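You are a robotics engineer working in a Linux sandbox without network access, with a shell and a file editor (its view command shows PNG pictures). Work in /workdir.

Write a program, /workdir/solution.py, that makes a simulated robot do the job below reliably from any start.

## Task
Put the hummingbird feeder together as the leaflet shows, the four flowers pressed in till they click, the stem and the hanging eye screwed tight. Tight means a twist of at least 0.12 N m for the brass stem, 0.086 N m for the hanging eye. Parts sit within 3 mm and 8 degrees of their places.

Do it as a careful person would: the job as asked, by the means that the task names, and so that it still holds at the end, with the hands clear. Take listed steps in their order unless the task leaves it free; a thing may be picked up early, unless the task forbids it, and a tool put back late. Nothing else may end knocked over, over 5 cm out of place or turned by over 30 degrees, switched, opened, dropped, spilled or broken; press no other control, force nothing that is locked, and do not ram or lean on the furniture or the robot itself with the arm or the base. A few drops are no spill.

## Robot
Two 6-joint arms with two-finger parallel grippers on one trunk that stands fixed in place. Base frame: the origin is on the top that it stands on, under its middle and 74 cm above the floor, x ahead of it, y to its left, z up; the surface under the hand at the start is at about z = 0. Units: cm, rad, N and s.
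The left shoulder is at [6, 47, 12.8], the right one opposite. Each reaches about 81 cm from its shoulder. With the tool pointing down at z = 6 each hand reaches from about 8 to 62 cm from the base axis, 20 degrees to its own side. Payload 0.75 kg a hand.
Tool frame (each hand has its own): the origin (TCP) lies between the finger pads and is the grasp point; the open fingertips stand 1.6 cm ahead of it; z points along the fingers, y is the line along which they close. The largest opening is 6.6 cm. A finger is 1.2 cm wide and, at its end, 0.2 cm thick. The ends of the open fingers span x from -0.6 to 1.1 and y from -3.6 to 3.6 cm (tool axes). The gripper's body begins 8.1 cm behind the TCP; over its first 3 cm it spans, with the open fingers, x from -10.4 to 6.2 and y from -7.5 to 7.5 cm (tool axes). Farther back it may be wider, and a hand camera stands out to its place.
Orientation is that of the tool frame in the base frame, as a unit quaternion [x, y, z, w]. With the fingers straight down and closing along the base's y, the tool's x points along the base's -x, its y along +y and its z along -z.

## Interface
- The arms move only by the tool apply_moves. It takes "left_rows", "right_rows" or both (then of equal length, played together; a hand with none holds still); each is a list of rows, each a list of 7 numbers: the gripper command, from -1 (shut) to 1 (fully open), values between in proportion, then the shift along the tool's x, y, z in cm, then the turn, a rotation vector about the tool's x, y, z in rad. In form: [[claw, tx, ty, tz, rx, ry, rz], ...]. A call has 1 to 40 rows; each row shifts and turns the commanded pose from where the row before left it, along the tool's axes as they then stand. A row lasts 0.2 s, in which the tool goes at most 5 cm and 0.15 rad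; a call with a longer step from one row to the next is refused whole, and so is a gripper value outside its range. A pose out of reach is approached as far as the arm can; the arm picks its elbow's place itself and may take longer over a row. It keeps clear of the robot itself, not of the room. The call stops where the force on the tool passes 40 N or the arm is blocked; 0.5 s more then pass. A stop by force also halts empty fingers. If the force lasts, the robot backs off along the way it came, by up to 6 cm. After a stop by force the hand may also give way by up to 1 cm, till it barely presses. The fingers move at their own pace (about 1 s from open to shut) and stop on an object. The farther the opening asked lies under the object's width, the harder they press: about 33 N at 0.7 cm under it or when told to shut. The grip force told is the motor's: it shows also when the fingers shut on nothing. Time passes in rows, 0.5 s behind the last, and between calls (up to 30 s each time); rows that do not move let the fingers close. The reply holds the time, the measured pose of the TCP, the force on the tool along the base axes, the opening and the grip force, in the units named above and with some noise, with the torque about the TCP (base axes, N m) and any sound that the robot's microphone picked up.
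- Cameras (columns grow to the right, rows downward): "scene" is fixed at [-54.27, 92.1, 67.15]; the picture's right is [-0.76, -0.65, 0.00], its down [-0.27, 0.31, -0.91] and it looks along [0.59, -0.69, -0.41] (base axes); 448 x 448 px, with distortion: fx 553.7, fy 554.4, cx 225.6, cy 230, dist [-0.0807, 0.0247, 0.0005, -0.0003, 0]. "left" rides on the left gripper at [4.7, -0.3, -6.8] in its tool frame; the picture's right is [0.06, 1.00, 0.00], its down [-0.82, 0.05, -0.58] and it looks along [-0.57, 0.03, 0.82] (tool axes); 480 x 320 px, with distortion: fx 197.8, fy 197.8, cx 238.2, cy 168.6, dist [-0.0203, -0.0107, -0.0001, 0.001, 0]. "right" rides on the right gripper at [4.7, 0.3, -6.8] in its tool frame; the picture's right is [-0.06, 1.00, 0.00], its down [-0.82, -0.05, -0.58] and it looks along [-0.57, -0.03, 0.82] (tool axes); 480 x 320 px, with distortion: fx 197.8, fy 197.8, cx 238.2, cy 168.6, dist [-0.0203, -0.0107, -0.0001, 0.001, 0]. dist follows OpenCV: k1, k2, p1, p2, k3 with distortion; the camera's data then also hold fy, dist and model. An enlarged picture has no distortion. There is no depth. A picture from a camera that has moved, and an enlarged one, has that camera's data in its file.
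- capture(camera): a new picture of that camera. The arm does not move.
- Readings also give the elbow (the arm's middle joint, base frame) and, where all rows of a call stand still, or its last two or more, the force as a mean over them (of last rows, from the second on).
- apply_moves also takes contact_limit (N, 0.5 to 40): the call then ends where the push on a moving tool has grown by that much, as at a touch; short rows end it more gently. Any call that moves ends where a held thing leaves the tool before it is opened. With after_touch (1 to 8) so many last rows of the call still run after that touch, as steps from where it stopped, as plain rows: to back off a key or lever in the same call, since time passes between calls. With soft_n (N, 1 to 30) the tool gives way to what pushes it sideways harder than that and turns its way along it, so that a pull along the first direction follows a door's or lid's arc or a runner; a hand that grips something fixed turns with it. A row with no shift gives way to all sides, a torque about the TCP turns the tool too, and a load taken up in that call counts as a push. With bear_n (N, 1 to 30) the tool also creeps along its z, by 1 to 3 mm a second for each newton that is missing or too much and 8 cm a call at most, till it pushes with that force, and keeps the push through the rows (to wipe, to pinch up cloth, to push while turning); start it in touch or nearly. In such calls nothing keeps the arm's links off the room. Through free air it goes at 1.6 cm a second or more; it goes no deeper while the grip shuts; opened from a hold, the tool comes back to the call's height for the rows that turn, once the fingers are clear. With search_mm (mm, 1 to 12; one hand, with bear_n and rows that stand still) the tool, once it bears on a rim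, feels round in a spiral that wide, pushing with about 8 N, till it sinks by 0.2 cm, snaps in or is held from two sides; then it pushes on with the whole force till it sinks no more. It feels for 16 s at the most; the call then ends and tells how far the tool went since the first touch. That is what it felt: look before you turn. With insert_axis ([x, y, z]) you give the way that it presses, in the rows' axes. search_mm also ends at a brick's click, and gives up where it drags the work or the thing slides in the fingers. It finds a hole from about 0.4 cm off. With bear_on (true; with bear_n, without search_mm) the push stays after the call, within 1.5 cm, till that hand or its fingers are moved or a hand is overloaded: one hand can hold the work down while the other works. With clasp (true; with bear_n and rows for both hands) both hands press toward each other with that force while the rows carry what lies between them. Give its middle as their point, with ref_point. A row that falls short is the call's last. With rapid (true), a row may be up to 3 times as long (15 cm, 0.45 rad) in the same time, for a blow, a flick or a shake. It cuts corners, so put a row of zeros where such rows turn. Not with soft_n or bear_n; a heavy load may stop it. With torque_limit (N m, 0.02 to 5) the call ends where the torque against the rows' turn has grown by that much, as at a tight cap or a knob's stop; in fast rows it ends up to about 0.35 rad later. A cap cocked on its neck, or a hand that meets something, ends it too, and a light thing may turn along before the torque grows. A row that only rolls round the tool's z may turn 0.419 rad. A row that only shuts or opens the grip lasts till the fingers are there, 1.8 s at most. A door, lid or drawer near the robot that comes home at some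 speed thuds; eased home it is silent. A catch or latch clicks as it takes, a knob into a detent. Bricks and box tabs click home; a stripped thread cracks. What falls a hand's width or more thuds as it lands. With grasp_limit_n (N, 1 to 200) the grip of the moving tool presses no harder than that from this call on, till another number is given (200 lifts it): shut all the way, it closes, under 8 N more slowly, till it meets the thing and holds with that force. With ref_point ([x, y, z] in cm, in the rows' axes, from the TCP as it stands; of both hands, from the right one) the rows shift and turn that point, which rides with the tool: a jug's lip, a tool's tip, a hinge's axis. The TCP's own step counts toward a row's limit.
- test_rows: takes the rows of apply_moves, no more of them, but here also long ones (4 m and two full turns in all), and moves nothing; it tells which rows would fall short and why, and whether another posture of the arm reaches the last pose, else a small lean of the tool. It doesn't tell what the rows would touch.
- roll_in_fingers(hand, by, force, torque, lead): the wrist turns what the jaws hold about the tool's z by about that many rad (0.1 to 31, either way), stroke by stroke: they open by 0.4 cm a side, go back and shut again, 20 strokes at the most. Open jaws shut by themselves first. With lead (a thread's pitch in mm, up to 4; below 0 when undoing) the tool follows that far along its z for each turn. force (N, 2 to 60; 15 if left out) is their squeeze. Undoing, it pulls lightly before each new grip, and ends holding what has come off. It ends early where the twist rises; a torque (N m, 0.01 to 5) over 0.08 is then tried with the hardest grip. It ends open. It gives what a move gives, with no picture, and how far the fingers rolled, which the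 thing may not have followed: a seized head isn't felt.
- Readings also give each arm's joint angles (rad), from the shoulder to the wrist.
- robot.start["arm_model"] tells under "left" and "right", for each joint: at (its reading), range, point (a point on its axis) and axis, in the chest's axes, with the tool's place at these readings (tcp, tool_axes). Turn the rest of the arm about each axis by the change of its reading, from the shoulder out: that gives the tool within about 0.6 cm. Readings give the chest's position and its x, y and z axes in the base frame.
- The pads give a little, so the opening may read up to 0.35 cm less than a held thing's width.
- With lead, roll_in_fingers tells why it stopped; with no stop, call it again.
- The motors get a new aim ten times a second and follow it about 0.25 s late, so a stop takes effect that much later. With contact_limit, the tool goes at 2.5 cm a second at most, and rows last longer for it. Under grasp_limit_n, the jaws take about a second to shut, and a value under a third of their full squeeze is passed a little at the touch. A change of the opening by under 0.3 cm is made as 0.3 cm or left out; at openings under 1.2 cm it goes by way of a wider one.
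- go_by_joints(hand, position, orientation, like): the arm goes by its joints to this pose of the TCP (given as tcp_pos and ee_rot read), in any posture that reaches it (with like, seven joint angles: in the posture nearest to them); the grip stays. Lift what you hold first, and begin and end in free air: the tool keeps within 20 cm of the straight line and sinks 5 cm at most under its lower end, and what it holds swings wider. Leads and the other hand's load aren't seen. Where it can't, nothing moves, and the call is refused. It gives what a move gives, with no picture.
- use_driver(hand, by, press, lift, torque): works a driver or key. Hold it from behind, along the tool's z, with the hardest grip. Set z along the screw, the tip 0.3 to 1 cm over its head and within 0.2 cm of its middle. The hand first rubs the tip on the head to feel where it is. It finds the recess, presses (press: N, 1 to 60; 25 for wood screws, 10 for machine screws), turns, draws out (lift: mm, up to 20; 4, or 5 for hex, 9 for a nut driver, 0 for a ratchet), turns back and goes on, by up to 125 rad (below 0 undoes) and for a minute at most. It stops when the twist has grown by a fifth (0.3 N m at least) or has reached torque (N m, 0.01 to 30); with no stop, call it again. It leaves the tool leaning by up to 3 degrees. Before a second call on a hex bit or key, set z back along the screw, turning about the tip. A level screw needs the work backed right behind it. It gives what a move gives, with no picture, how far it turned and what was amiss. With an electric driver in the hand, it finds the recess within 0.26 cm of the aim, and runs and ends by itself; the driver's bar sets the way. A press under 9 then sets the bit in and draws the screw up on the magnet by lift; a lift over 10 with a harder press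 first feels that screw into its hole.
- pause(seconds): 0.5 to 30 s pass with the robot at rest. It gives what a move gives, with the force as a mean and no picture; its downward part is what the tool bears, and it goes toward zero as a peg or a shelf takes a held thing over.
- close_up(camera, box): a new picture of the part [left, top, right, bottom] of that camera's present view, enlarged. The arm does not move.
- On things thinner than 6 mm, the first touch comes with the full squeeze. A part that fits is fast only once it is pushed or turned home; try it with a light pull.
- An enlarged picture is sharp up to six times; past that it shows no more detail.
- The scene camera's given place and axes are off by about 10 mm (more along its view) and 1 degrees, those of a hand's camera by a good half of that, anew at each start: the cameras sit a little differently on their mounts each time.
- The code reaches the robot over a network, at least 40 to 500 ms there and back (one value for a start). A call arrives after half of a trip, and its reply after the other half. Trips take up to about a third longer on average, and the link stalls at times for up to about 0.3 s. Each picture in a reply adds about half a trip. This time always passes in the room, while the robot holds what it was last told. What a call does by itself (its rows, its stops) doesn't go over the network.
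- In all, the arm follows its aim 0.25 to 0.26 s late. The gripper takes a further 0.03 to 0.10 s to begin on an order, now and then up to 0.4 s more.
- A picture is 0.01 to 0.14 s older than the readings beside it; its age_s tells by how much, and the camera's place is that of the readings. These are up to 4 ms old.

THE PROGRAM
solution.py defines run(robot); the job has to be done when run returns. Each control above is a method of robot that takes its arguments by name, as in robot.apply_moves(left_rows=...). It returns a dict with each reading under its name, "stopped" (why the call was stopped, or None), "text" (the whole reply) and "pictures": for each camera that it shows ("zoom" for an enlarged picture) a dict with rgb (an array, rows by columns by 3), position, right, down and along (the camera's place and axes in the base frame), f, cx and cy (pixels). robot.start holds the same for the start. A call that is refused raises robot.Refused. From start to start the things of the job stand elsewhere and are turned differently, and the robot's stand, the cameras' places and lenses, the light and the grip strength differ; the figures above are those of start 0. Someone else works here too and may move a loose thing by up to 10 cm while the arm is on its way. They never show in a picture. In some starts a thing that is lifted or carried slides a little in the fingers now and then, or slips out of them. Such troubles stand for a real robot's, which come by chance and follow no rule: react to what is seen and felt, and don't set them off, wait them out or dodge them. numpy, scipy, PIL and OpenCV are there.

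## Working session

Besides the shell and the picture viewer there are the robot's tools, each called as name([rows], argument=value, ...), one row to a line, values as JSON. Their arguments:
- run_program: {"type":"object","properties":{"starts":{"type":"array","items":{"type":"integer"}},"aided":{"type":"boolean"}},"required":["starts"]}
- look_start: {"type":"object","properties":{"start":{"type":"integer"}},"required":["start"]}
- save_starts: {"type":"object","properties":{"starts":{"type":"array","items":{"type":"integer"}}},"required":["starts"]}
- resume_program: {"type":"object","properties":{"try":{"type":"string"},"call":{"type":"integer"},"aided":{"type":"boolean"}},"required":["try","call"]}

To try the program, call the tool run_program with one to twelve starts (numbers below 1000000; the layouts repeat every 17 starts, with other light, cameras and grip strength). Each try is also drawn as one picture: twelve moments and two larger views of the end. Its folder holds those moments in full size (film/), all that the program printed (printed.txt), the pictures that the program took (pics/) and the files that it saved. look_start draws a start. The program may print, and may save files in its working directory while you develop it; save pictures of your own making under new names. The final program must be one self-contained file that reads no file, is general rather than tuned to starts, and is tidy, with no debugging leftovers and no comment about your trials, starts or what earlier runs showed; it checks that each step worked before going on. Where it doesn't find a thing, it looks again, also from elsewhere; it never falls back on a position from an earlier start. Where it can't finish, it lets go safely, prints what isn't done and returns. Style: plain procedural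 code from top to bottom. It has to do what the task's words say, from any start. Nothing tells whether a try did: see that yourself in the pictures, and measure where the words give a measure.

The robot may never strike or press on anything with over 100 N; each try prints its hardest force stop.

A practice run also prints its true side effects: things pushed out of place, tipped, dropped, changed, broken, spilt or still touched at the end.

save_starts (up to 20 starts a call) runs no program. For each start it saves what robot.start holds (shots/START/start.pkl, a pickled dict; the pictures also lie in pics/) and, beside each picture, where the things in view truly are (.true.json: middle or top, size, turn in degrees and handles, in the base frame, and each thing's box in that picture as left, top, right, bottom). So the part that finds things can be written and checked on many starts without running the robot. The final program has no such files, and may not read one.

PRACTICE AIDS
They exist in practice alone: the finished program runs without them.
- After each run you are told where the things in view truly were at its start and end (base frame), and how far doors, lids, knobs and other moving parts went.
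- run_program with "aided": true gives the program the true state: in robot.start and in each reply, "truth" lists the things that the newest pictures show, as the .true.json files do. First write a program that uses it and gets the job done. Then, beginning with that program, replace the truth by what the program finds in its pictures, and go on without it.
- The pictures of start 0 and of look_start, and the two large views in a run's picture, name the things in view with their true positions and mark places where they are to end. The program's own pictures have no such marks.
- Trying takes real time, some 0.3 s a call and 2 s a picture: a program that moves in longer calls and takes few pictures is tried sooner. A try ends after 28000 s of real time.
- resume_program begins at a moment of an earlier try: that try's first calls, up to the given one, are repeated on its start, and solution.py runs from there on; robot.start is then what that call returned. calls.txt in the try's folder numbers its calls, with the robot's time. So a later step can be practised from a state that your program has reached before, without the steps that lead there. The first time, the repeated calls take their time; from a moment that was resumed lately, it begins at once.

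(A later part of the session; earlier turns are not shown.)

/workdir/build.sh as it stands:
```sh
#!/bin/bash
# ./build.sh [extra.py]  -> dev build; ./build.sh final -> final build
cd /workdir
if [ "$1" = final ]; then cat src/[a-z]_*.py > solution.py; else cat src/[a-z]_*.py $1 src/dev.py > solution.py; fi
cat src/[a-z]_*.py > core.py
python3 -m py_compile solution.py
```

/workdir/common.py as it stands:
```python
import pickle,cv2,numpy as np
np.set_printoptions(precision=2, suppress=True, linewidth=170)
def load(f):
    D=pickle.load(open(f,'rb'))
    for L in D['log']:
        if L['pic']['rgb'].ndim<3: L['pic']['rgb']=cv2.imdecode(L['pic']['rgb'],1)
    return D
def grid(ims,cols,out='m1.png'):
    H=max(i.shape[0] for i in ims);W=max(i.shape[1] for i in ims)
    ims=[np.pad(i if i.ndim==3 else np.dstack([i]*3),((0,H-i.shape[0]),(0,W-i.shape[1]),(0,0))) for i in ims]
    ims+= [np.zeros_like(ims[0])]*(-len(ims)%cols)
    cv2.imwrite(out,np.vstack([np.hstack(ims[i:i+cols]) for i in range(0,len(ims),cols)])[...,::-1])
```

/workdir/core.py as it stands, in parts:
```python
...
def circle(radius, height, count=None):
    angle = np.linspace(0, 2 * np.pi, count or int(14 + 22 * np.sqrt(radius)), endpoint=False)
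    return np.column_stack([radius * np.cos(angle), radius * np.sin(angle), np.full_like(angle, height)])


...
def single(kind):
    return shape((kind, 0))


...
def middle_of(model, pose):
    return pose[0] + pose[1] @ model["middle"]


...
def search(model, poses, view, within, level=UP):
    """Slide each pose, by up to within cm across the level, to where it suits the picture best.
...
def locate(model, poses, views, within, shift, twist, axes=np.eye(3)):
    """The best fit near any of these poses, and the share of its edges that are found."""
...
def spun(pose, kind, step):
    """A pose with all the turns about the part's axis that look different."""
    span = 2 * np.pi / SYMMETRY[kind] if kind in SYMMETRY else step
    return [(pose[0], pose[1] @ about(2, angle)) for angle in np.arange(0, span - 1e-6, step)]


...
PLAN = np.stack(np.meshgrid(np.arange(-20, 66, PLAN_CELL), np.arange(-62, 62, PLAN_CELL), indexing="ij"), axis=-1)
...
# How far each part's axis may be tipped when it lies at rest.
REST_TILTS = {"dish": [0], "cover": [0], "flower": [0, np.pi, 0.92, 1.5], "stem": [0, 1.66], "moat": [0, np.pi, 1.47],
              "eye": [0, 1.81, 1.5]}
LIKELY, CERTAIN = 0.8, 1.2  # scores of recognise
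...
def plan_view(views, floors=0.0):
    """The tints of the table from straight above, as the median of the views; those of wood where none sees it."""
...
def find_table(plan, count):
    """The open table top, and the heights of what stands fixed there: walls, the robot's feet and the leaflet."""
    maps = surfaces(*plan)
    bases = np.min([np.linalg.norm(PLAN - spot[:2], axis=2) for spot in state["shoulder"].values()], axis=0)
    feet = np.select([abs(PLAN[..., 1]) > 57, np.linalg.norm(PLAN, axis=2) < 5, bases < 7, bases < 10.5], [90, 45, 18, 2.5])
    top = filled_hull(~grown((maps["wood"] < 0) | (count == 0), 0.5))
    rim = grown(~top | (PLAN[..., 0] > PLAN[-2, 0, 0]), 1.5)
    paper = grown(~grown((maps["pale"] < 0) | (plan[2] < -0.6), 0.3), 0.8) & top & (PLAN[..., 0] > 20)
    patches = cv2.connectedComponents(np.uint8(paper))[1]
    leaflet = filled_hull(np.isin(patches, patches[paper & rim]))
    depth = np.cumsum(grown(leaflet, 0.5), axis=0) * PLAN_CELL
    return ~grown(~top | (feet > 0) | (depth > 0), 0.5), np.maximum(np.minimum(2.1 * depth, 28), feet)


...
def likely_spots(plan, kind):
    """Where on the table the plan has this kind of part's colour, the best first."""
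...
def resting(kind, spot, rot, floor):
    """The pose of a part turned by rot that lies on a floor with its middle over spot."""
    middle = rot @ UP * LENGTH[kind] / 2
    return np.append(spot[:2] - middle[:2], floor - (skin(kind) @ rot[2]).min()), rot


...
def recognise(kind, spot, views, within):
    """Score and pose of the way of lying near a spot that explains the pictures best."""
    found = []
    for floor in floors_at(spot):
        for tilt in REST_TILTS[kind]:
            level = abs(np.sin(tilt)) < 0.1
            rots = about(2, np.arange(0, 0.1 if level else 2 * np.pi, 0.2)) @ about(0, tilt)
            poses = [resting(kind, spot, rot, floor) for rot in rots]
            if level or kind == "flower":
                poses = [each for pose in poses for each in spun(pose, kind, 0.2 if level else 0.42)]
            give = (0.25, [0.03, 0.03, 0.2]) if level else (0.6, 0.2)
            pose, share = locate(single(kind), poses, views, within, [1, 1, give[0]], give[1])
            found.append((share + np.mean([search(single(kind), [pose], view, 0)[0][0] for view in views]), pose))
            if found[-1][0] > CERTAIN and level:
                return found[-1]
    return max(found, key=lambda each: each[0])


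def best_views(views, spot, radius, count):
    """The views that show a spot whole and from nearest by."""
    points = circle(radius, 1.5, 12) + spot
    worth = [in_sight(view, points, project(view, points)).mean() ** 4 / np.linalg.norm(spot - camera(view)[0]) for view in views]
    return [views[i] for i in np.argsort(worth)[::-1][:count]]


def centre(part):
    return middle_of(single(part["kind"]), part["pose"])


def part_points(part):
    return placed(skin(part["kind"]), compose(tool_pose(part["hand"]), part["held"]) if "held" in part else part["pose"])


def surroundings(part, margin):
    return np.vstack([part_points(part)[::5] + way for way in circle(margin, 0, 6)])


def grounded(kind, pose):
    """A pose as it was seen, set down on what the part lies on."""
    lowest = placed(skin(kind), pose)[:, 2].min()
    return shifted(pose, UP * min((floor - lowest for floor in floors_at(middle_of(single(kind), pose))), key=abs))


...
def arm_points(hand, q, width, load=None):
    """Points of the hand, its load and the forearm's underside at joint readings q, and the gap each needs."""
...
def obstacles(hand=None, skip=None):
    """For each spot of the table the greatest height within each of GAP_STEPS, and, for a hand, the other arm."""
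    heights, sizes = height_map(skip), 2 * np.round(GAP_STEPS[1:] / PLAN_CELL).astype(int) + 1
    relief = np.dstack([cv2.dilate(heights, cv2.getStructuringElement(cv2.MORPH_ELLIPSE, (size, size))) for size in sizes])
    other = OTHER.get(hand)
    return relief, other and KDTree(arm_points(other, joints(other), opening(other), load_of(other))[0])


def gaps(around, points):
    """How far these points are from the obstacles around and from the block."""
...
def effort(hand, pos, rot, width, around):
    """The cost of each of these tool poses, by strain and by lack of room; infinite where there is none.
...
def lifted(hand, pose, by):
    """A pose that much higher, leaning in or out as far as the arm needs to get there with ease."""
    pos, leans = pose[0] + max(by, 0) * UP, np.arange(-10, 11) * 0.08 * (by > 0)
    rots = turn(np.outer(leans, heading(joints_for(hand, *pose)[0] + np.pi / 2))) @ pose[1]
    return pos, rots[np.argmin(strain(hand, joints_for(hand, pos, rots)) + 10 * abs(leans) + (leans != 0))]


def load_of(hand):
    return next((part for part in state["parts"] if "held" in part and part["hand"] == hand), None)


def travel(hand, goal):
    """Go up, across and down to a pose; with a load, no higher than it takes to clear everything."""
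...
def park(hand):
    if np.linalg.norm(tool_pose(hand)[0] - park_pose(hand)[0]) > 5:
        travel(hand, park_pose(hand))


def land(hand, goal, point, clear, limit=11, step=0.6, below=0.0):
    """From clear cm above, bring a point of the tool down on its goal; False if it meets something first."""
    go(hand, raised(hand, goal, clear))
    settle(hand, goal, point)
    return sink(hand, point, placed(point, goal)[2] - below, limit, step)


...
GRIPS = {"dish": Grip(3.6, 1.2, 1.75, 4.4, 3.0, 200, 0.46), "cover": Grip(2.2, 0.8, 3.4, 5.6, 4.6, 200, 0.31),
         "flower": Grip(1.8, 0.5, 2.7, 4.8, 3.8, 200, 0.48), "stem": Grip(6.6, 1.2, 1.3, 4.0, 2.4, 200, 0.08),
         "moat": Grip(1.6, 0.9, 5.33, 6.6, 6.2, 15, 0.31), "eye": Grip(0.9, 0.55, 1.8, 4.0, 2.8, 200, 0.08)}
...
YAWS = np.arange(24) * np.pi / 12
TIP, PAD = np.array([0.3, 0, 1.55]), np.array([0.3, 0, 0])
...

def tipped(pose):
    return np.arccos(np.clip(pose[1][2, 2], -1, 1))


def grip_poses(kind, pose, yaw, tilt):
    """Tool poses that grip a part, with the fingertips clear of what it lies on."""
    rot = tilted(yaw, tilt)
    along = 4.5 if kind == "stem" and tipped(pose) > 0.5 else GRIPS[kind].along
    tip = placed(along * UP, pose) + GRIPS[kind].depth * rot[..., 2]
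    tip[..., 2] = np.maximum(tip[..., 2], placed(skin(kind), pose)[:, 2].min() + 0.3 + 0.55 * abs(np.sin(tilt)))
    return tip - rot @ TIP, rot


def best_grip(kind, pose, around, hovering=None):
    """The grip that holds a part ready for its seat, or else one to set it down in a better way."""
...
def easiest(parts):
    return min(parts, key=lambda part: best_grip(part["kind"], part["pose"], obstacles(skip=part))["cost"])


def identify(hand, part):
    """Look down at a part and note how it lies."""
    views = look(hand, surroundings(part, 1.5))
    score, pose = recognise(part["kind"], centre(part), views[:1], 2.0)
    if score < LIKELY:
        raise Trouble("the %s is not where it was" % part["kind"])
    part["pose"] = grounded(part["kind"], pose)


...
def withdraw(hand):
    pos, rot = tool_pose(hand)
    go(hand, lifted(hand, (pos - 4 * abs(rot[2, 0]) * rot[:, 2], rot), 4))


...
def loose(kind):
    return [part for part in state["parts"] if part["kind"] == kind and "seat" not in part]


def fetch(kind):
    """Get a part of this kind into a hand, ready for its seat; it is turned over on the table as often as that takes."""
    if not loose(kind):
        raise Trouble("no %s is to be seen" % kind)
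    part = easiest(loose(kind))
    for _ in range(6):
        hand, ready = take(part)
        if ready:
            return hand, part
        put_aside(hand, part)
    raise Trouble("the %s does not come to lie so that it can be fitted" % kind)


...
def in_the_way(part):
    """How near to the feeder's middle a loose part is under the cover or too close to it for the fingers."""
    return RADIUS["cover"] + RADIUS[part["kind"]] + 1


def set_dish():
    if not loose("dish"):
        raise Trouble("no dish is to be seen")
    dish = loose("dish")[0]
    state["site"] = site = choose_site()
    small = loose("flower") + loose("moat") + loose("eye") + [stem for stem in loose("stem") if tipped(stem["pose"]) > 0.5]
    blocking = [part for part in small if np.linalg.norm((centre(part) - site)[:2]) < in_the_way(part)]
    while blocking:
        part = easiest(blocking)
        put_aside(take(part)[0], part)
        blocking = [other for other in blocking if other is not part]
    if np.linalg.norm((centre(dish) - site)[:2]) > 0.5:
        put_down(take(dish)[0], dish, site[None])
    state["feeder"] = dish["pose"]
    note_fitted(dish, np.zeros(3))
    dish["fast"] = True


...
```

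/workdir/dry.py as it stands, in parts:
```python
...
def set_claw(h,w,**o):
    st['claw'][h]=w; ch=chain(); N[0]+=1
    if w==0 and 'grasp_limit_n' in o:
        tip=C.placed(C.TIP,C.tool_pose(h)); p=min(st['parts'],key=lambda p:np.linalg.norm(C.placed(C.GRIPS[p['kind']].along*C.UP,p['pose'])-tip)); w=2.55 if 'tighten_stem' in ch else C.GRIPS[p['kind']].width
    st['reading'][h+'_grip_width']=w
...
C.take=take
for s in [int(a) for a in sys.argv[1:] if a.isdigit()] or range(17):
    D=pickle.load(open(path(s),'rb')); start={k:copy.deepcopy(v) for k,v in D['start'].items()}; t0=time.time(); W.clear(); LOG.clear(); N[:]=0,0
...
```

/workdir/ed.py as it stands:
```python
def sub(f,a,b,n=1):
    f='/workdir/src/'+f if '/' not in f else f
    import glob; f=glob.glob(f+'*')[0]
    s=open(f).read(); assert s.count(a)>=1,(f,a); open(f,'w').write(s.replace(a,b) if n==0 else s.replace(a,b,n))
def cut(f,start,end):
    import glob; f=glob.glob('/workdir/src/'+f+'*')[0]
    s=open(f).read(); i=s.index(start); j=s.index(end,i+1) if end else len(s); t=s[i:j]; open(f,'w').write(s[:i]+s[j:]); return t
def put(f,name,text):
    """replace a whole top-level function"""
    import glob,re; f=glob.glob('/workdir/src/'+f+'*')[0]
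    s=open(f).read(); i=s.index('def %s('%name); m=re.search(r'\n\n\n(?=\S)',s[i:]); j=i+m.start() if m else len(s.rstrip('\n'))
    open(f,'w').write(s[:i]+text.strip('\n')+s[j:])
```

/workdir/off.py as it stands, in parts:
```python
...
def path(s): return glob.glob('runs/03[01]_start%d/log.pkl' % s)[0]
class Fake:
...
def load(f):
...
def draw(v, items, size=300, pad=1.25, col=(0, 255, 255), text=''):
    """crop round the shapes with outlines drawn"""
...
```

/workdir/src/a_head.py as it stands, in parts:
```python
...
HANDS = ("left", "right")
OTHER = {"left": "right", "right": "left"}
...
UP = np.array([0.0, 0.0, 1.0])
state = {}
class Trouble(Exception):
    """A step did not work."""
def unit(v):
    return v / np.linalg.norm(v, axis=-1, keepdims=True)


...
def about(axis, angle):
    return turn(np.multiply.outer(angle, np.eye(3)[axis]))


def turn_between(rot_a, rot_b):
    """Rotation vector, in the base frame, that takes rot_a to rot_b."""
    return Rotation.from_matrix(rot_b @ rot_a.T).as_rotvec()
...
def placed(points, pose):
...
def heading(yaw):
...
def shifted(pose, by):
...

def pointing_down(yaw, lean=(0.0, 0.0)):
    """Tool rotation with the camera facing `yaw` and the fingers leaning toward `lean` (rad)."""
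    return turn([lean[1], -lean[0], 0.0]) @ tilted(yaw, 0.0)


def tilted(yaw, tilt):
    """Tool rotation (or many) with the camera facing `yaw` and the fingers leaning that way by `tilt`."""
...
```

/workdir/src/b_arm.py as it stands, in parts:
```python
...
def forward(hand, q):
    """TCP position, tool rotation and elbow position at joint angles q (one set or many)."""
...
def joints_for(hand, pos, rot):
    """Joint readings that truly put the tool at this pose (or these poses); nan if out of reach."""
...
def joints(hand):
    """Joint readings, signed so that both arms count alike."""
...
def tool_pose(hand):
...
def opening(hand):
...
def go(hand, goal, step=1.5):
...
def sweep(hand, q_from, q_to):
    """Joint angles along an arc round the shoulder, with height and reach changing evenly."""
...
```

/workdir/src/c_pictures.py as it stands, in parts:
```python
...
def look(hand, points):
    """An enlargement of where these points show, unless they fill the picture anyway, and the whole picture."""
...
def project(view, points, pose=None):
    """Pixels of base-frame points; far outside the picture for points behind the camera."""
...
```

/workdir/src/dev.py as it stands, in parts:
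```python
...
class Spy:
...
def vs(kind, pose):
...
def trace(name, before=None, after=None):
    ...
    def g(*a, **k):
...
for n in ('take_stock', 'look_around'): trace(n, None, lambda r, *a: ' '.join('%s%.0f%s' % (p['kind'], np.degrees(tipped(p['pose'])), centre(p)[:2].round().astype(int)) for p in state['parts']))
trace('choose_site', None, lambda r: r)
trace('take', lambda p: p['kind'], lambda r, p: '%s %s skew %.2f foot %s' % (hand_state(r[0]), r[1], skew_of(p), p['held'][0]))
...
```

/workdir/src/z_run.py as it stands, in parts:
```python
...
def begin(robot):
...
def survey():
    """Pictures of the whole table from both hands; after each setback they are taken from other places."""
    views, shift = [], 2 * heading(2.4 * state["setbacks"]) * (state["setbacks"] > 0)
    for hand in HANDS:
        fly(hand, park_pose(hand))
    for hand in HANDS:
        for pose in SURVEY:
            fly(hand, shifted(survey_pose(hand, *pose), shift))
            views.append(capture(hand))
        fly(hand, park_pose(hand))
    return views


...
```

```bash
cd /workdir && cat > t3.py <<'E'
from off import *
D=pickle.load(open(path(0),'rb')); C.begin(Fake(D['start'])); print(D['start']['arm_model']['right']['range'], C.state['shoulder'])
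for r in (44,48.5,52,54):
    print(r,[(z,C.joints_for('right',C.state['shoulder']['right']*[1,1,0]+[0,r,z],C.tilted(np.pi,0))[[2,4]].round(2).tolist()) for z in (12,16,18,20,22,24)])
E
python3 t3.py; cat o1.txt | cut -c1-170 | head -14
```

```text
[[-3.05433, 3.05433], [-1.81514, 1.22173], [0.0, 0.0], [0.03491, 3.10669], [-3.05433, 3.05433], [-1.8326, 2.19911], [-3.05433, 3.05433]] {'left': array([ 5.99, 47.01, 12.8 ]), 'right': array([  5.99, -46.99,  12.8 ])}
44 [(12, [1.51, 1.32]), (16, [1.41, 1.44]), (18, [1.36, 1.5]), (20, [1.29, 1.57]), (22, [1.22, 1.64]), (24, [1.14, 1.71])]
48.5 [(12, [1.27, 1.41]), (16, [1.16, 1.53]), (18, [1.09, 1.6]), (20, [1.02, 1.67]), (22, [0.93, 1.74]), (24, [0.82, 1.83])]
52 [(12, [1.03, 1.5]), (16, [0.9, 1.64]), (18, [0.81, 1.71]), (20, [0.7, 1.8]), (22, [0.56, 1.9]), (24, [nan, nan])]
54 [(12, [0.86, 1.58]), (16, [0.69, 1.73]), (18, [0.56, 1.82]), (20, [0.34, 1.97]), (22, [nan, nan]), (24, [nan, nan])]
0 15s 9 c0:1(1.46)e0.9 d0:1(1.00)e0.8 m0:180(0.93)e0.8 s0:0(1.37)e0.6 f180:179(1.42)e0.4 f0:0(1.38)e0.6 f0:0(1.32)e0.7 f0:0(1.31)e0.7 e104:95(1.31)e0.6
1 11s 9 c0:0(1.46)e0.2 d0:0(1.09)e0.2 m0:1(1.38)e0.2 s0:0(1.31)e0.3 f0:0(1.35)e0.3 f0:0(1.31)e0.2 f0:1(1.30)e0.3 f0:0(1.23)e0.2 e104:101(1.08)e0.3
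2 15s 9 c0:1(1.49)e0.5 d0:1(1.07)e0.3 m0:1(1.44)e0.4 s0:0(1.32)e0.2 f0:0(1.40)e0.1 f0:1(1.36)e0.2 f0:42(1.19)e0.8 f180:180(1.18)e0.3 e104:101(1.03)e0.2
3 15s 9 c0:1(1.60)e0.3 d0:1(1.07)e0.3 m0:1(1.39)e0.2 s0:1(1.36)e0.2 f0:0(1.39)e0.1 f0:0(1.29)e0.1 f0:0(1.18)e0.2 f0:0(1.04)e0.2 e104:100(1.15)e0.2
4 12s 9 c0:0(1.64)e0.2 d0:1(1.06)e0.1 m0:1(1.39)e0.1 s0:0(1.50)e0.1 f0:0(1.41)e0.2 f0:0(1.35)e0.1 f0:0(1.24)e0.2 f0:41(1.20)e0.7 e104:92(1.24)e0.2
5 14s 9 c0:0(1.54)e0.1 d0:0(1.01)e0.1 m0:1(1.41)e0.2 s0:0(1.51)e0.3 f0:0(1.35)e0.3 f0:0(1.35)e0.3 f0:0(1.29)e0.4 f0:0(1.21)e0.5 e104:103(1.27)e0.4
6 12s 9 c0:0(1.43)e0.3 d0:1(0.96)e0.4 m0:1(1.33)e0.3 s0:1(1.41)e0.3 f0:1(1.26)e0.4 f0:0(1.21)e0.4 f0:0(1.12)e0.3 f0:43(1.07)e0.8 e105:96(1.26)e0.3
7 12s 9 c0:0(1.65)e1.0 d0:0(1.03)e0.9 m0:180(1.11)e0.8 s0:0(1.47)e0.7 f0:0(1.51)e1.0 f0:0(1.39)e0.5 f0:0(1.38)e0.6 f53:55(1.17)e0.4 e105:100(1.24)e0.7
8 11s 9 c0:0(1.58)e0.4 d0:0(0.93)e0.5 m0:1(1.48)e0.4 s0:0(1.45)e0.5 f0:0(1.37)e0.4 f0:0(1.28)e0.5 f0:0(1.26)e0.4 f0:1(1.26)e0.5 e104:1(0.90)e2.4
9 11s 9 c0:0(1.64)e0.2 d0:2(1.02)e0.3 m0:1(1.50)e0.3 s0:0(1.41)e0.2 f0:0(1.43)e0.3 f0:0(1.43)e0.3 f0:0(1.38)e0.3 f0:0(1.34)e0.2 e104:97(1.29)e0.4
10 11s 9 c0:0(1.63)e0.3 d0:1(1.04)e0.3 m0:0(1.50)e0.4 s0:0(1.41)e0.3 f0:0(1.39)e0.3 f0:0(1.26)e0.3 f0:0(1.21)e0.3 f0:0(1.17)e0.2 e104:107(1.25)e0.2
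11 12s 9 c0:0(1.59)e0.3 d0:0(1.07)e0.3 m0:1(1.30)e0.3 s0:0(1.59)e0.4 f0:0(1.45)e0.4 f180:179(1.41)e0.5 f0:0(1.37)e0.4 f0:0(1.29)e0.4 e105:102(1.29)e0.5
12 12s 9 c0:0(1.61)e0.4 d0:2(0.97)e0.4 m0:1(1.56)e0.5 s0:0(1.55)e0.3 f0:0(1.42)e0.4 f0:0(1.39)e0.4 f0:0(1.35)e0.4 f0:0(1.28)e0.4 e104:96(1.24)e0.5
13 12s 9 c0:1(1.58)e0.9 d0:0(1.03)e0.9 m0:1(1.37)e0.8 s0:1(1.32)e0.9 f0:0(1.35)e0.9 f0:0(1.34)e1.0 f0:1(1.21)e0.9 f0:0(1.16)e1.0 e104:103(1.20)e1.0
```

```bash
cd /workdir && python3 - <<'E'
from ed import *
sub('g_','''            found.append((share + np.mean([search(single(kind), [pose], view, 0)[0][0] for view in views]), pose))
''','''            match = np.mean([search(single(kind), [pose], view, 0)[0][0] for view in views])
            found.append((share + match - min(3 * (tipped(pose) - tilt) ** 2, 0.15), pose))
''')
t=cut('i_','def tipped(pose):','def grip_poses')
sub('a_','def pointing_down(',t+'def pointing_down(')
sub('z_','2 * heading(2.4 * state["setbacks"]) * (state["setbacks"] > 0)','1.2 * (heading(0.0) - heading(2.4 * state["setbacks"]))')
E
./build.sh; cat > t3.py <<'E'
import sys; sys.argv=['x','99']
src=open('dry.py').read().replace("for s in [int(a) for a in sys.argv[1:] if a.isdigit()] or range(17):","""
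tr0=C.travel
def tr(h,goal):
    try: tr0(h,goal)
    except C.Trouble:
        start=C.tool_pose(h); around=C.obstacles(h); print(start[0],goal[0],C.joints(h),C.joints_for(h,*goal))
        for height in range(3,34,3):
            ends=[C.lifted(h,p,height-p[0][2]) for p in (start,goal)]; stops=[C.joints_for(h,*p) for p in ends]
            if np.isnan(stops).any(): print(height,'nan'); continue
            route=C.sweep(h,*stops); pts,need=C.arm_points(h,route,C.opening(h),C.load_of(h)); g=np.minimum(C.gaps(around,pts),pts[...,2])-need; i=np.unravel_index(g.argmin(),g.shape)
            print(height,g.min(),i,g.shape,pts[i],abs(C.forward(h,route)[2][:,1]).max())
        raise SystemExit
C.travel=tr
for s in [12]:""")
exec(src)
E
python3 t3.py
```

```text
-- 12 [ 12.37 -16.73   5.9 ] [16.06  0.5  21.1 ] [ 1.36  0.    2.16  0.    0.97 -0.65] [ 1.36  0.47  0.97  0.    1.71 -1.53]
3 -1.2990000000000002 (np.int64(5), np.int64(513)) (13, 751) [ 3.98 -3.34 26.08] 40.88782646148876
6 -1.2990000000000002 (np.int64(5), np.int64(513)) (13, 751) [ 3.98 -3.34 26.14] 40.94420188625119
9 -1.2990000000000002 (np.int64(5), np.int64(489)) (12, 751) [ 4.97 -1.56 28.55] 42.463735269971366
12 -1.2990000000000002 (np.int64(5), np.int64(489)) (11, 751) [ 4.84 -0.92 30.7 ] 43.66781133152194
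15 -1.2990000000000002 (np.int64(5), np.int64(489)) (11, 751) [ 4.84 -0.92 31.98] 44.612899896886745
18 -1.2990000000000002 (np.int64(5), np.int64(489)) (11, 751) [ 4.84 -0.92 33.27] 45.26816974829481
21 -1.2990000000000002 (np.int64(5), np.int64(489)) (11, 751) [ 4.84 -0.92 34.56] 45.63835905617995
24 -1.2990000000000002 (np.int64(5), np.int64(489)) (11, 751) [ 4.84 -0.92 37.5 ] 45.72577743527836
27 -1.2990000000000002 (np.int64(5), np.int64(489)) (11, 751) [ 4.84 -0.92 40.5 ] 45.51806984436459
30 -1.2990000000000002 (np.int64(6), np.int64(489)) (13, 751) [ 4.61 -2.22 43.8 ] 45.149167935802936
33 -1.2990000000000002 (np.int64(7), np.int64(491)) (14, 751) [ 4.46 -2.11 43.89] 44.34843462073553
```

```bash
cd /workdir && cat > t3.py <<'E'
from off import *
from common import grid
cal=pickle.load(open('cal.pkl','rb')); D,V,T=load(path(5)); C.state.update(cal[5]); ims=[]
for i in (3,4,14,15):
    v=V[i]; im=(255*(v['rgb'].clip(0,255)/255)**0.6).astype(np.uint8); im=cv2.resize(im,None,fx=1.3,fy=1.3)
    for z in (0,5,10,20,30):
        for x,y in C.project(v,C.circle(5 if z==0 else 0.2,z))*1.3: cv2.circle(im,(int(x),int(y)),1,(0,255,255),-1)
    ims.append(im)
grid(ims,2)
E
python3 t3.py
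```

```text
(no output)
```

View /workdir/m1.png

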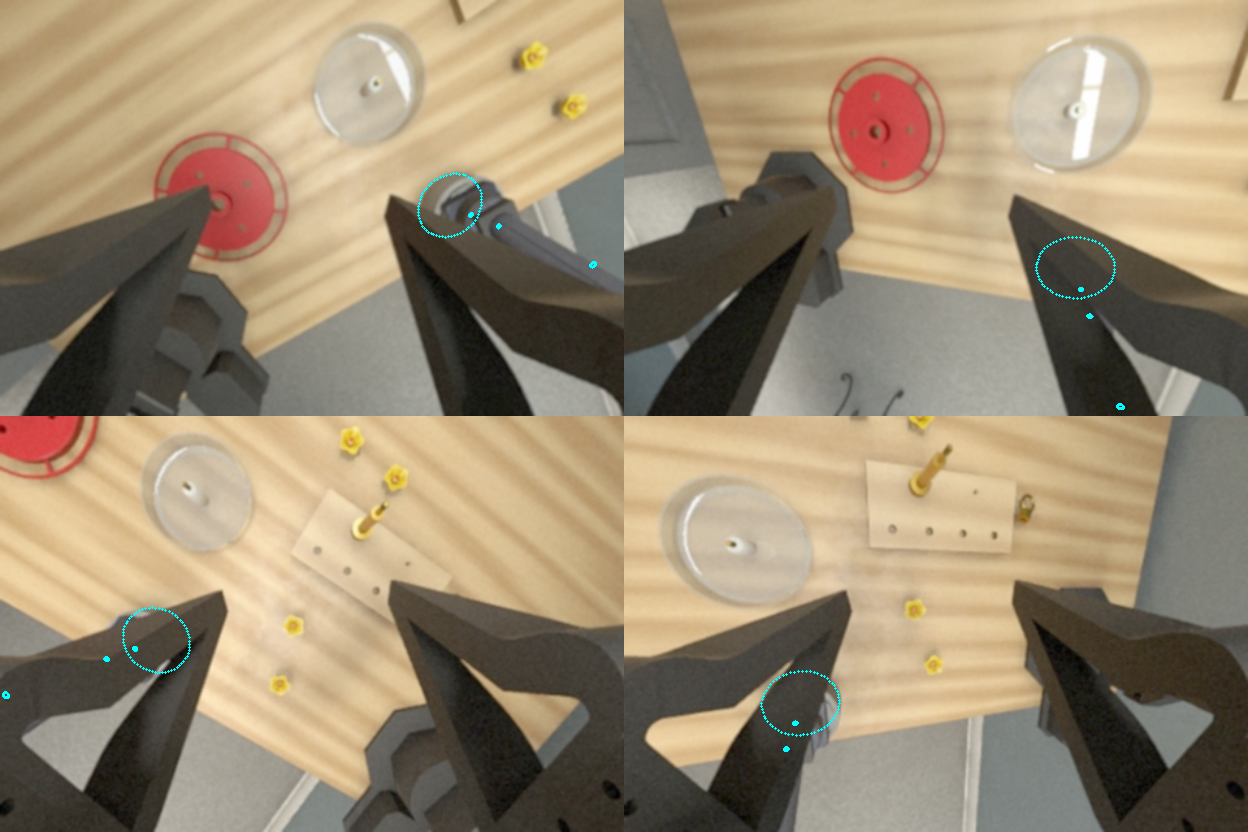

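```bash
cd /workdir && python3 - <<'E'
from ed import *
sub('g_','''    feet = np.select([abs(PLAN[..., 1]) > 57, np.linalg.norm(PLAN, axis=2) < 5, bases < 7, bases < 10.5], [90, 45, 18, 2.5])
''','''    pole = np.linalg.norm(np.maximum(abs(PLAN + [10, 0]) - [10, 0], 0), axis=2)
    feet = np.select([abs(PLAN[..., 1]) > 57, pole < 2.5, pole < 5, bases < 7, bases < 10.5], [90, 60, 11, 18, 2.5])
''')
E
./build.sh; python3 - <<'E'
import sys; sys.path.insert(0,'/workdir')
from off import *
S=pickle.load(open('stock.pkl','rb')); P=C.PLAN
pole = np.linalg.norm(np.maximum(abs(P + [10, 0]) - [10, 0], 0), axis=2)
for s in S.values():
    f=s['fixtures']; f[pole<5]=11; f[pole<2.5]=60
pickle.dump(S,open('stock.pkl','wb'))
E
export OMP_NUM_THREADS=1; (python3 dry.py 0 1 2 3 4 5 6 7 8 > o1.txt 2>&1 &); python3 dry.py 9 10 11 12 13 14 15 16 > o2.txt 2>&1; sleep 30; cat o1.txt o2.txt | grep -v LIM4.*tighten_stem | cut -c1-170
```

```text
-- 0 The feeder is put together.
   site [18.  2.] calls [1055, 3031] 43s Rf Lm180! Ld Lc Rf Rf Rf Rf179! Rf53 Rs Lm84! Lm Re95! Re
-- 1 The feeder is put together.
   site [18. -0.] calls [912, 2459] 30s Rd Lc Rf Rf Rf Rf Rs Rm Re101! Re
-- 2 The feeder is put together.
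   site [18.  0.] calls [985, 2900] 35s Ld Lc Rf Lf42 Rf Rf180! Rf53 Rs Rm Re101! Re104! Re
-- 3 The feeder is put together.
   site [19.   0.5] calls [910, 2376] 22s Ld Lc Rf Rf Rf Rf Rs Rm Re100! Re
-- 4 The feeder is put together.
   site [19.5  0. ] calls [986, 2652] 29s Lf Ld Lc Lf Rf Lf41 Lf Rs Rm Re92! Re104! Re
-- 5 The feeder is put together.
   site [18. -0.] calls [913, 2439] 25s Ld Lc Rf Rf Rf Rf Rs Lm Re103! Re
-- 6 The feeder is put together.
   site [19.5  0.5] calls [913, 2373] 27s Ld Lc Rf Rf Lf Lf43 Rs Rm Re96! Re
-- 9 The feeder is put together.
   site [18.  0.] calls [948, 2524] 28s Lf Ld Lc Rf Lf Rf Lf Rs Rm Re97! Re
-- 10 The feeder is put together.
   site [18.  0.] calls [949, 2693] 25s Rf Re107! Ld Lc Rf Rf Rf Rf Rs Lm Re
-- 11 The feeder is put together.
   site [18.  1.] calls [948, 2616] 32s Ld Lc Rf Rf Rf Rf179! Rf53 Rs Lm Re102! Re
-- 12 The feeder is put together.
   site [18. -0.] calls [987, 2571] 33s Lf Lf Ld Lc Lf Rf Lf Lf Rs Rm Re96! Re
-- 13 The feeder is put together.
   site [18. -0.] calls [948, 2467] 27s Rd Lc Rf Rf Rf Rf Rs Rm Re103! Re104! Re
-- 14 Setback: no hand can get at the eye
Setback: no hand can get at the eye
Setback: no hand can get at the eye
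Not done: dish, cover, flower, stem, moat, eye
   site [17.5  3. ] calls [186, 1141] 5s Rf81!
-- 15 The feeder is put together.
   site [21.5  0.5] calls [944, 2638] 31s Le99! Ld Lc Rf Rf42 Rf Rf Rs Rm Le104! Le
-- 16 The feeder is put together.
   site [18.  -0.5] calls [987, 2855] 33s Ld Lc Rf Rf Rf Lf Rs Rm179! Rm84! Rm Re78! Re
```

```bash
cd /workdir && sleep 20; tail -5 o1.txt | cut -c1-150; cat > t3.py <<'E'
from off import *
from common import grid
S=pickle.load(open('stock.pkl','rb')); D,V,T=load(path(14)); C.state.update(S[14]); ims=[]
e=[t for t in T if 'eye' in t['name']]; print(e[0]); print([(p['kind'],C.centre(p)) for p in C.state['parts']], C.state['block'])
c=np.array(e[0]['centre'])
for v in C.best_views(V,c*[1,1,0],3,4):
    px=C.project(v,c); r=45; k=4
    M=np.array([[k,0,k*r-k*px[0]],[0,k,k*r-k*px[1]]]); ims.append(cv2.warpAffine(v['rgb'].clip(0,255).astype(np.uint8),M,(2*k*r,2*k*r),flags=cv2.INTER_CUBIC))
grid(ims,4)
E
python3 t3.py
```

```text
   site [18. -0.] calls [988, 2770] 34s Lm180! Ld Lc Rf Lf Rf Rf55 Rs Lm84! Lm Re100! Re
      LIM4 fit_screw>tighten_stem 0.0694810024033185
      LIM4 fit_screw>tighten_stem>go 0.045208813473538056
-- 8 The feeder is put together.
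   site [22.03  2.58] calls [843, 2239] 19s Lc Rf Rf Lf Rf Rs Lm Re
{'name': 'hanging eye', 'centre': [27.3, -4.2, 1.1], 'size': [3.1, 2.0, 4.3], 'yaw': 53.0, 'tilt': 87, 'foot_top_z': [-0.8, 3.0]}
[('cover', array([26.98, 34.52,  1.36])), ('dish', array([27.15,  7.52,  3.05])), ('moat', array([ 40.83, -13.  ,   1.02])), ('stem', array([ 25.31, -11.47,   7.31])), ('flower', array([  2.66, -23.7 ,   1.1 ])), ('flower', array([ 34.71, -23.63,   1.1 ])), ('flower', array([  5.65, -17.3 ,   1.1 ])), ('flower', array([21.99, -2.51,  1.35])), ('eye', array([26.4 , -3.65,  2.16]))] (array([ 22.21, -15.61,   0.  ]), array([[ 1.  ,  0.04,  0.  ],
       [-0.04,  1.  ,  0.  ],
       [ 0.  ,  0.  ,  1.  ]]))
```

View /workdir/m1.png

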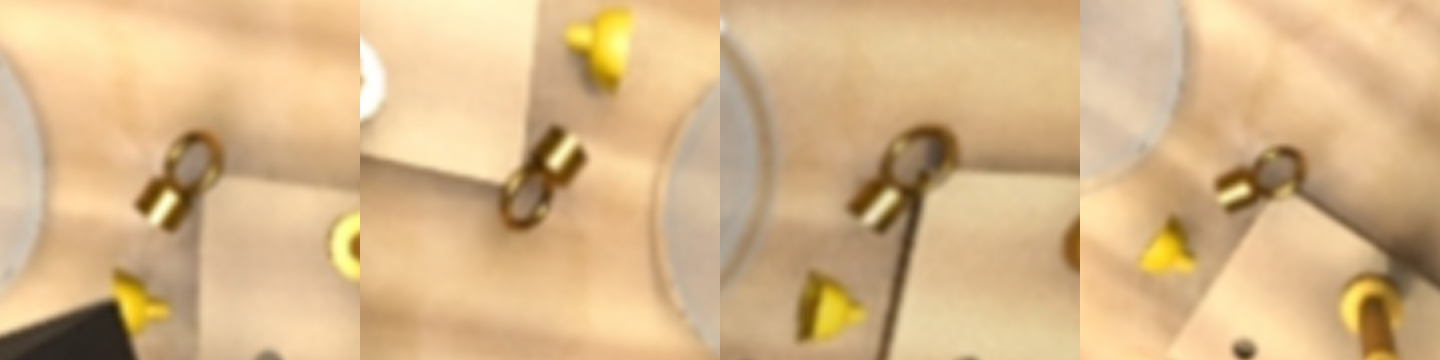

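```bash
cd /workdir && cat > t3.py <<'E'
from off import *
from common import grid
S=pickle.load(open('stock.pkl','rb')); D,V,T=load(path(14)); C.state.update(S[14]); ims=[]
for h in C.HANDS: pass
c=np.array([27.3,-4.2,0]); vs=C.best_views(V,c,3,4); eye=C.state['parts'][-1]
for tilt in (1.5,1.81):
  for roll in (0,0.4,-0.4):
    rots=C.about(2,np.arange(0,6.28,0.2))@C.about(0,tilt)@C.about(2,roll)
    pose,share=C.locate(C.single('eye'),[C.resting('eye',c,r,0) for r in rots],vs,1.6,[1,1,.6],0.2)
    print(tilt,roll,'%.2f %.2f'%(share,np.mean([C.search(C.single('eye'),[pose],v,0)[0][0] for v in vs])),C.middle_of(C.single('eye'),pose),np.degrees(C.tipped(pose)),pose[1][:,2],pose[1][2,0])
    ims.append(draw(vs[0],[(C.single('eye'),pose)],220))
    eye['pose']=C.grounded('eye',pose); C.state['site']=np.array([17.5,3,0])
    al=C.state['parts']
    for drop in ([],[7],[1,7]):
        C.state['parts']=[p for i,p in enumerate(al) if i not in drop]
        g=C.best_grip('eye',eye['pose'],C.obstacles(skip=eye)); print('     ',drop,g['hand'],[round(float(g[k]),2) for k in('cost','yaw','tilt','opening')])
    C.state['parts']=al
grid(ims,6)
E
python3 t3.py
```

```text
1.5 0 0.65 0.18 [27.34 -4.47  0.72] 82.73678404393985 [ 0.76 -0.64  0.13] -0.07243778790067518
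      [] left [inf, -0.7, -0.66, 4.0]
      [7] left [inf, -0.7, -0.66, 4.0]
      [1, 7] left [inf, -0.7, -0.66, 4.0]
1.5 0.4 0.66 0.19 [27.38 -4.47  0.72] 82.1412879025541 [ 0.77 -0.62  0.14] 0.38045892134006787
      [] left [inf, -0.68, -0.66, 4.0]
      [7] left [inf, -0.68, -0.66, 4.0]
      [1, 7] left [inf, -0.68, -0.66, 4.0]
1.5 -0.4 0.74 0.30 [27.38 -4.3   1.07] 85.33983713004689 [ 0.83 -0.54  0.08] -0.6731985173637293
      [] left [inf, -0.58, -0.66, 4.0]
      [7] left [inf, -0.58, -0.66, 4.0]
      [1, 7] left [inf, -0.58, -0.66, 4.0]
1.81 0 0.63 0.11 [27.45 -4.12  0.6 ] 99.71155286096365 [ 0.85 -0.51 -0.17] -0.020596024136525656
      [] left [inf, -0.54, -0.66, 4.0]
      [7] left [inf, -0.54, -0.66, 4.0]
      [1, 7] left [inf, -0.54, -0.66, 4.0]
1.81 0.4 0.70 0.18 [27.29 -4.3   0.32] 99.50544737137535 [ 0.81 -0.57 -0.17] 0.5527254671082644
      [] left [inf, -0.61, -0.66, 4.0]
      [7] left [inf, -0.61, -0.66, 4.0]
      [1, 7] left [inf, -0.61, -0.66, 4.0]
1.81 -0.4 0.74 0.29 [27.35 -4.3   1.06] 91.12280307464866 [ 0.84 -0.54 -0.02] -0.6847899110889076
      [] left [inf, -0.58, -0.66, 4.0]
      [7] left [inf, -0.58, -0.66, 4.0]
      [1, 7] left [inf, -0.58, -0.66, 4.0]
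```

```bash
cd /workdir && python3 - <<'E'
from ed import *
sub('g_','''            if level or kind == "flower":
                poses = [each for pose in poses for each in spun(pose, kind, 0.2 if level else 0.42)]
''','''            if level or kind == "flower" or tilt == PROPPED:
                step = 0.2 if level else 0.42 if kind == "flower" else 0.8
                poses = [each for pose in poses for each in spun(pose, kind, step)]
''')
sub('g_','''REST_TILTS = {"dish": [0], "cover": [0], "flower": [0, np.pi, 0.92, 1.5], "stem": [0, 1.66], "moat": [0, np.pi, 1.47],
              "eye": [0, 1.81, 1.5]}''','''PROPPED = 1.5
REST_TILTS = {"dish": [0], "cover": [0], "flower": [0, np.pi, 0.92, PROPPED], "stem": [0, 1.66], "moat": [0, np.pi, 1.47],
              "eye": [0, 1.81, PROPPED]}''')
put('i_','hover','''
def look_from_above(hand, part, grip_pose):
    park(OTHER[hand])
    set_claw(hand, GRIPS[part["kind"]].wide)
    travel(hand, lifted(hand, grip_pose, part_points(part)[:, 2].max() + 3.5 - placed(TIP, grip_pose)[2]))
    identify(hand, part)


def best_push(part, hands):
    """The hand, and its poses at both ends, for the push that best brings a part into the open."""
    around, points, options = obstacles(skip=part), part_points(part)[::5], []
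    middle = np.append(placed(GRIPS[part["kind"]].along * UP, part["pose"])[:2], points[:, 2].min() + 0.6)
    for yaw in YAWS:
        way, rots = heading(yaw), tilted(yaw + np.arange(4) * np.pi / 2, 0.0)
        room = [min(gaps(around, points + by * way).min(), 2.5) for by in (2, 3, 4)]
        tips = np.linspace(middle + (((points - middle) @ way).min() - 1.2) * way, middle + 3 * way, 4)
        for hand in hands:
            cost = sum(effort(hand, tip - rots @ TIP, rots, 0, around) for tip in tips) / 4 + [0.5, 0, 0.5, 0] - sum(room)
            rot = rots[cost.argmin()]
            options.append((cost.min(), hand, (tips[0] - rot @ TIP, rot), (tips[-1] - rot @ TIP, rot)))
    cost, *best = min(options, key=lambda option: option[0])
    if not np.isfinite(cost):
        raise Trouble("no hand can get at the %s" % part["kind"])
    return best


def nudge(part):
    """Push a part that is too hemmed in for a grip into the open, with shut fingers."""
    hand, start, _ = best_push(part, HANDS)
    look_from_above(hand, part, (centre(part) - start[1] @ TIP, start[1]))
    if np.isfinite(best_grip(part["kind"], part["pose"], obstacles(skip=part))["cost"]):
        return
    _, start, end = best_push(part, [hand])
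    set_claw(hand, 0)
    travel(hand, lifted(hand, start, 3))
    land(hand, start, TIP, 2.0, step=0.3)
    go(hand, end, 0.5)
    withdraw(hand)
    part["pose"] = shifted(part["pose"], 4 * unit(end[0] - start[0]))


def hover(part):
    """Bring a hand above a part, set for the best grip on it as the close view shows it; returns that grip."""
    kind, hand, looked_from = part["kind"], None, None
    for _ in range(7):
        grip = best_grip(kind, part["pose"], obstacles(skip=part), hand)
        goal = grip_poses(kind, part["pose"], grip["yaw"], grip["tilt"])
        if not np.isfinite(grip["cost"]):
            nudge(part)
            hand = None
        elif grip["hand"] == hand and np.linalg.norm(placed(-5 * UP, goal) - placed(-5 * UP, looked_from)) < 2 \\
                and np.linalg.norm(turn_between(goal[1], looked_from[1])) < 0.4:
            return grip
        else:
            hand, looked_from = grip["hand"], goal
            look_from_above(hand, part, goal)
    raise Trouble("the pictures disagree on how the %s lies" % kind)
''')
sub('dev',"trace('choose_site'","trace('nudge', lambda p: p['kind']); trace('best_push', None, lambda r, *a: '%s %s %s' % (r[0], r[1][0], r[2][0]))\ntrace('choose_site'")
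E
./build.sh; export OMP_NUM_THREADS=1; cp stock.pkl stock_old.pkl; sed -i 's/^if len(out)==17: pickle.dump(out,open(.stock.pkl.,.wb.))/S=pickle.load(open("stock.pkl","rb")); S.update(out); pickle.dump(S,open("stock.pkl","wb"))/' v5.py; python3 v5.py 14 8 2 16 | cut -c1-170; python3 dry.py 14 8 | grep -v LIM4
```

```text
14 12s 9 c0:0(1.42)e0.2 d0:1(0.99)e0.2 m0:1(1.42)e0.2 s0:0(1.36)e0.3 f0:1(1.39)e0.3 f0:0(1.35)e0.2 f0:0(1.27)e0.3 f84:81(1.09)e0.1 e87:89(1.04)e0.1
8 14s 9 c0:0(1.58)e0.4 d0:0(0.93)e0.5 m0:1(1.48)e0.4 s0:0(1.45)e0.5 f0:0(1.37)e0.4 f0:0(1.28)e0.5 f0:0(1.26)e0.4 f0:1(1.26)e0.5 e104:1(0.90)e2.4
2 13s 9 c0:1(1.48)e0.5 d0:1(1.07)e0.3 m0:1(1.44)e0.4 s0:0(1.32)e0.2 f0:0(1.40)e0.1 f0:1(1.36)e0.2 f180:180(1.18)e0.3 f0:0(1.10)e0.1 e104:101(1.03)e0.2
16 14s 9 c0:0(1.68)e0.3 d0:0(1.01)e0.2 m0:179(1.24)e0.2 s0:0(1.44)e0.2 f0:0(1.36)e0.3 f0:0(1.32)e0.3 f0:0(1.32)e0.4 f0:1(1.18)e0.2 e104:103(1.09)e0.2
-- 14 Setback: no hand can get at the eye
Setback: no hand can get at the eye
Setback: no hand can get at the eye
Not done: eye
   site [17.5  3. ] calls [757, 2850] 23s Lf81! Ld Lc Rf Rf Rf Lf Rs Rm
-- 8 The feeder is put together.
   site [22.03  2.58] calls [843, 2239] 19s Lc Rf Rf Lf Rf Rs Lm Re
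```

```bash
cd /workdir && export OMP_NUM_THREADS=1; cat > t3.py <<'E'
from off import *
from common import grid
S=pickle.load(open('stock.pkl','rb')); D,V,T=load(path(14)); C.state.update(S[14]); eye=C.state['parts'][-1]; C.state['site']=np.array([17.5,3,0])
try: print(C.best_push(eye,C.HANDS))
except C.Trouble as e: print(e)
part=eye; around, points = C.obstacles(skip=part), C.part_points(part)[::5]
middle = np.append(C.placed(C.GRIPS[part["kind"]].along * C.UP, part["pose"])[:2], points[:, 2].min() + 0.6); print(middle)
for yaw in C.YAWS:
    way, rots = C.heading(yaw), C.tilted(yaw + np.arange(4) * np.pi / 2, 0.0)
    room = [min(C.gaps(around, points + by * way).min(), 2.5) for by in (2, 3, 4)]
    tips = np.linspace(middle + (((points - middle) @ way).min() - 1.2) * way, middle + 3 * way, 4)
    print(round(np.degrees(yaw)),np.round(room,1),[C.effort('right', tip - rots @ C.TIP, rots, 0, around).round(0).tolist() for tip in tips]) if room[2]>0.3 else 0
D,V,T=load(path(8)); C.state.update(S[8]); e=[t for t in T if 'eye' in t['name']][0]; c=np.array(e['centre'])*[1,1,0]; print(e, C.centre(C.state['parts'][-1]))
plan=C.plan_view(V)[0]; print(C.likely_spots(plan,'eye')[:6]); vs=C.best_views(V,c,3,4)
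sc,p=C.recognise('eye',c,vs,1.6); print(sc)
grid([draw(v,[(C.single('eye'),p),(C.single('eye'),C.state['parts'][-1]['pose'])],300,1.6) for v in vs],4)
E
python3 t3.py
```

```text
no hand can get at the eye
[26.32 -3.58  0.61]
0 [0.9 1.5 2. ] [[inf, inf, inf, inf], [inf, 4.0, inf, inf], [inf, 2.0, inf, inf], [2.0, 1.0, inf, 4.0]]
15 [1.3 2.  2. ] [[inf, inf, inf, inf], [inf, 4.0, inf, inf], [2.0, 1.0, inf, 4.0], [1.0, 0.0, 1.0, 1.0]]
30 [1.5 1.  1. ] [[inf, inf, inf, inf], [3.0, 4.0, inf, 5.0], [1.0, 1.0, 1.0, 1.0], [1.0, 1.0, 1.0, 1.0]]
330 [0.  0.  0.9] [[inf, inf, inf, inf], [inf, 1.0, inf, inf], [inf, inf, inf, inf], [inf, inf, inf, inf]]
345 [0.4 0.7 1.4] [[inf, inf, inf, inf], [inf, 4.0, inf, inf], [inf, 4.0, inf, inf], [inf, 4.0, inf, inf]]
{'name': 'hanging eye', 'centre': [16.4, -23.4, 0.7], 'size': [3.1, 2.0, 4.3], 'yaw': 126.0, 'tilt': 104, 'foot_top_z': [-1.0, 2.4]} [ 14.75 -24.28   2.17]
[array([ 16.5, -34.5,   0. ]), array([ 37.5 , -15.75,   0.  ]), array([ 39., -10.,   0.]), array([36.75,  4.25,  0.  ]), array([ 29.  , -16.75,   0.  ]), array([ 15.5 , -23.75,   0.  ])]
0.8979008215414084
```

View /workdir/m1.png

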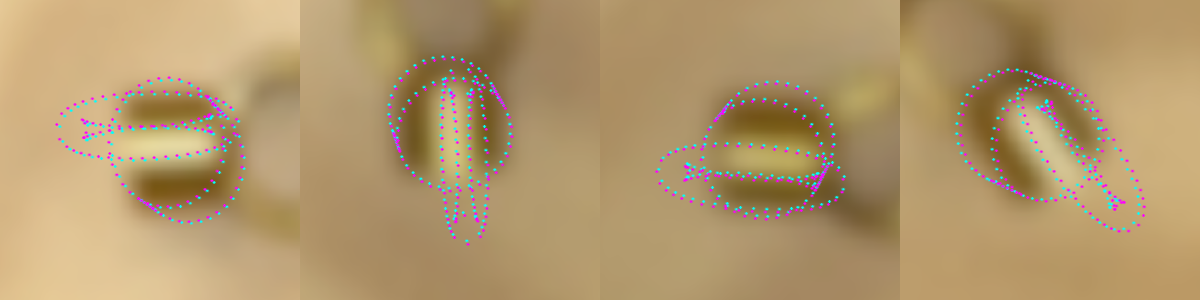

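```bash
cd /workdir && python3 - <<'E'
from ed import *
sub('i_','views[:1], 2.0)','views[:1], 2.6)')
sub('i_','views = look(hand, surroundings(part, 1.5))','views = look(hand, surroundings(part, 2.0))')
put('i_','easiest','''
def grip_cost(part):
    return best_grip(part["kind"], part["pose"], obstacles(skip=part))["cost"]
''')
sub('i_','''np.isfinite(best_grip(part["kind"], part["pose"], obstacles(skip=part))["cost"])''','np.isfinite(grip_cost(part))')
sub('i_','easiest(loose(kind))','min(loose(kind), key=grip_cost)')
sub('j_','easiest(blocking)','min(blocking, key=grip_cost)')
sub('j_','''[:2]) < in_the_way(part)]
''','''[:2]) < in_the_way(part)
                or not np.isfinite(grip_cost(part))]
''')
E
./build.sh; export OMP_NUM_THREADS=1; python3 dry.py 14 | grep -v LIM4; ./build.sh
```

```text
-- 14 The feeder is put together.
   site [17.5  3. ] calls [973, 2835] 24s Lf81! Re89! Ld Lc Rf Rf Rf Lf Rs Rm Re
```

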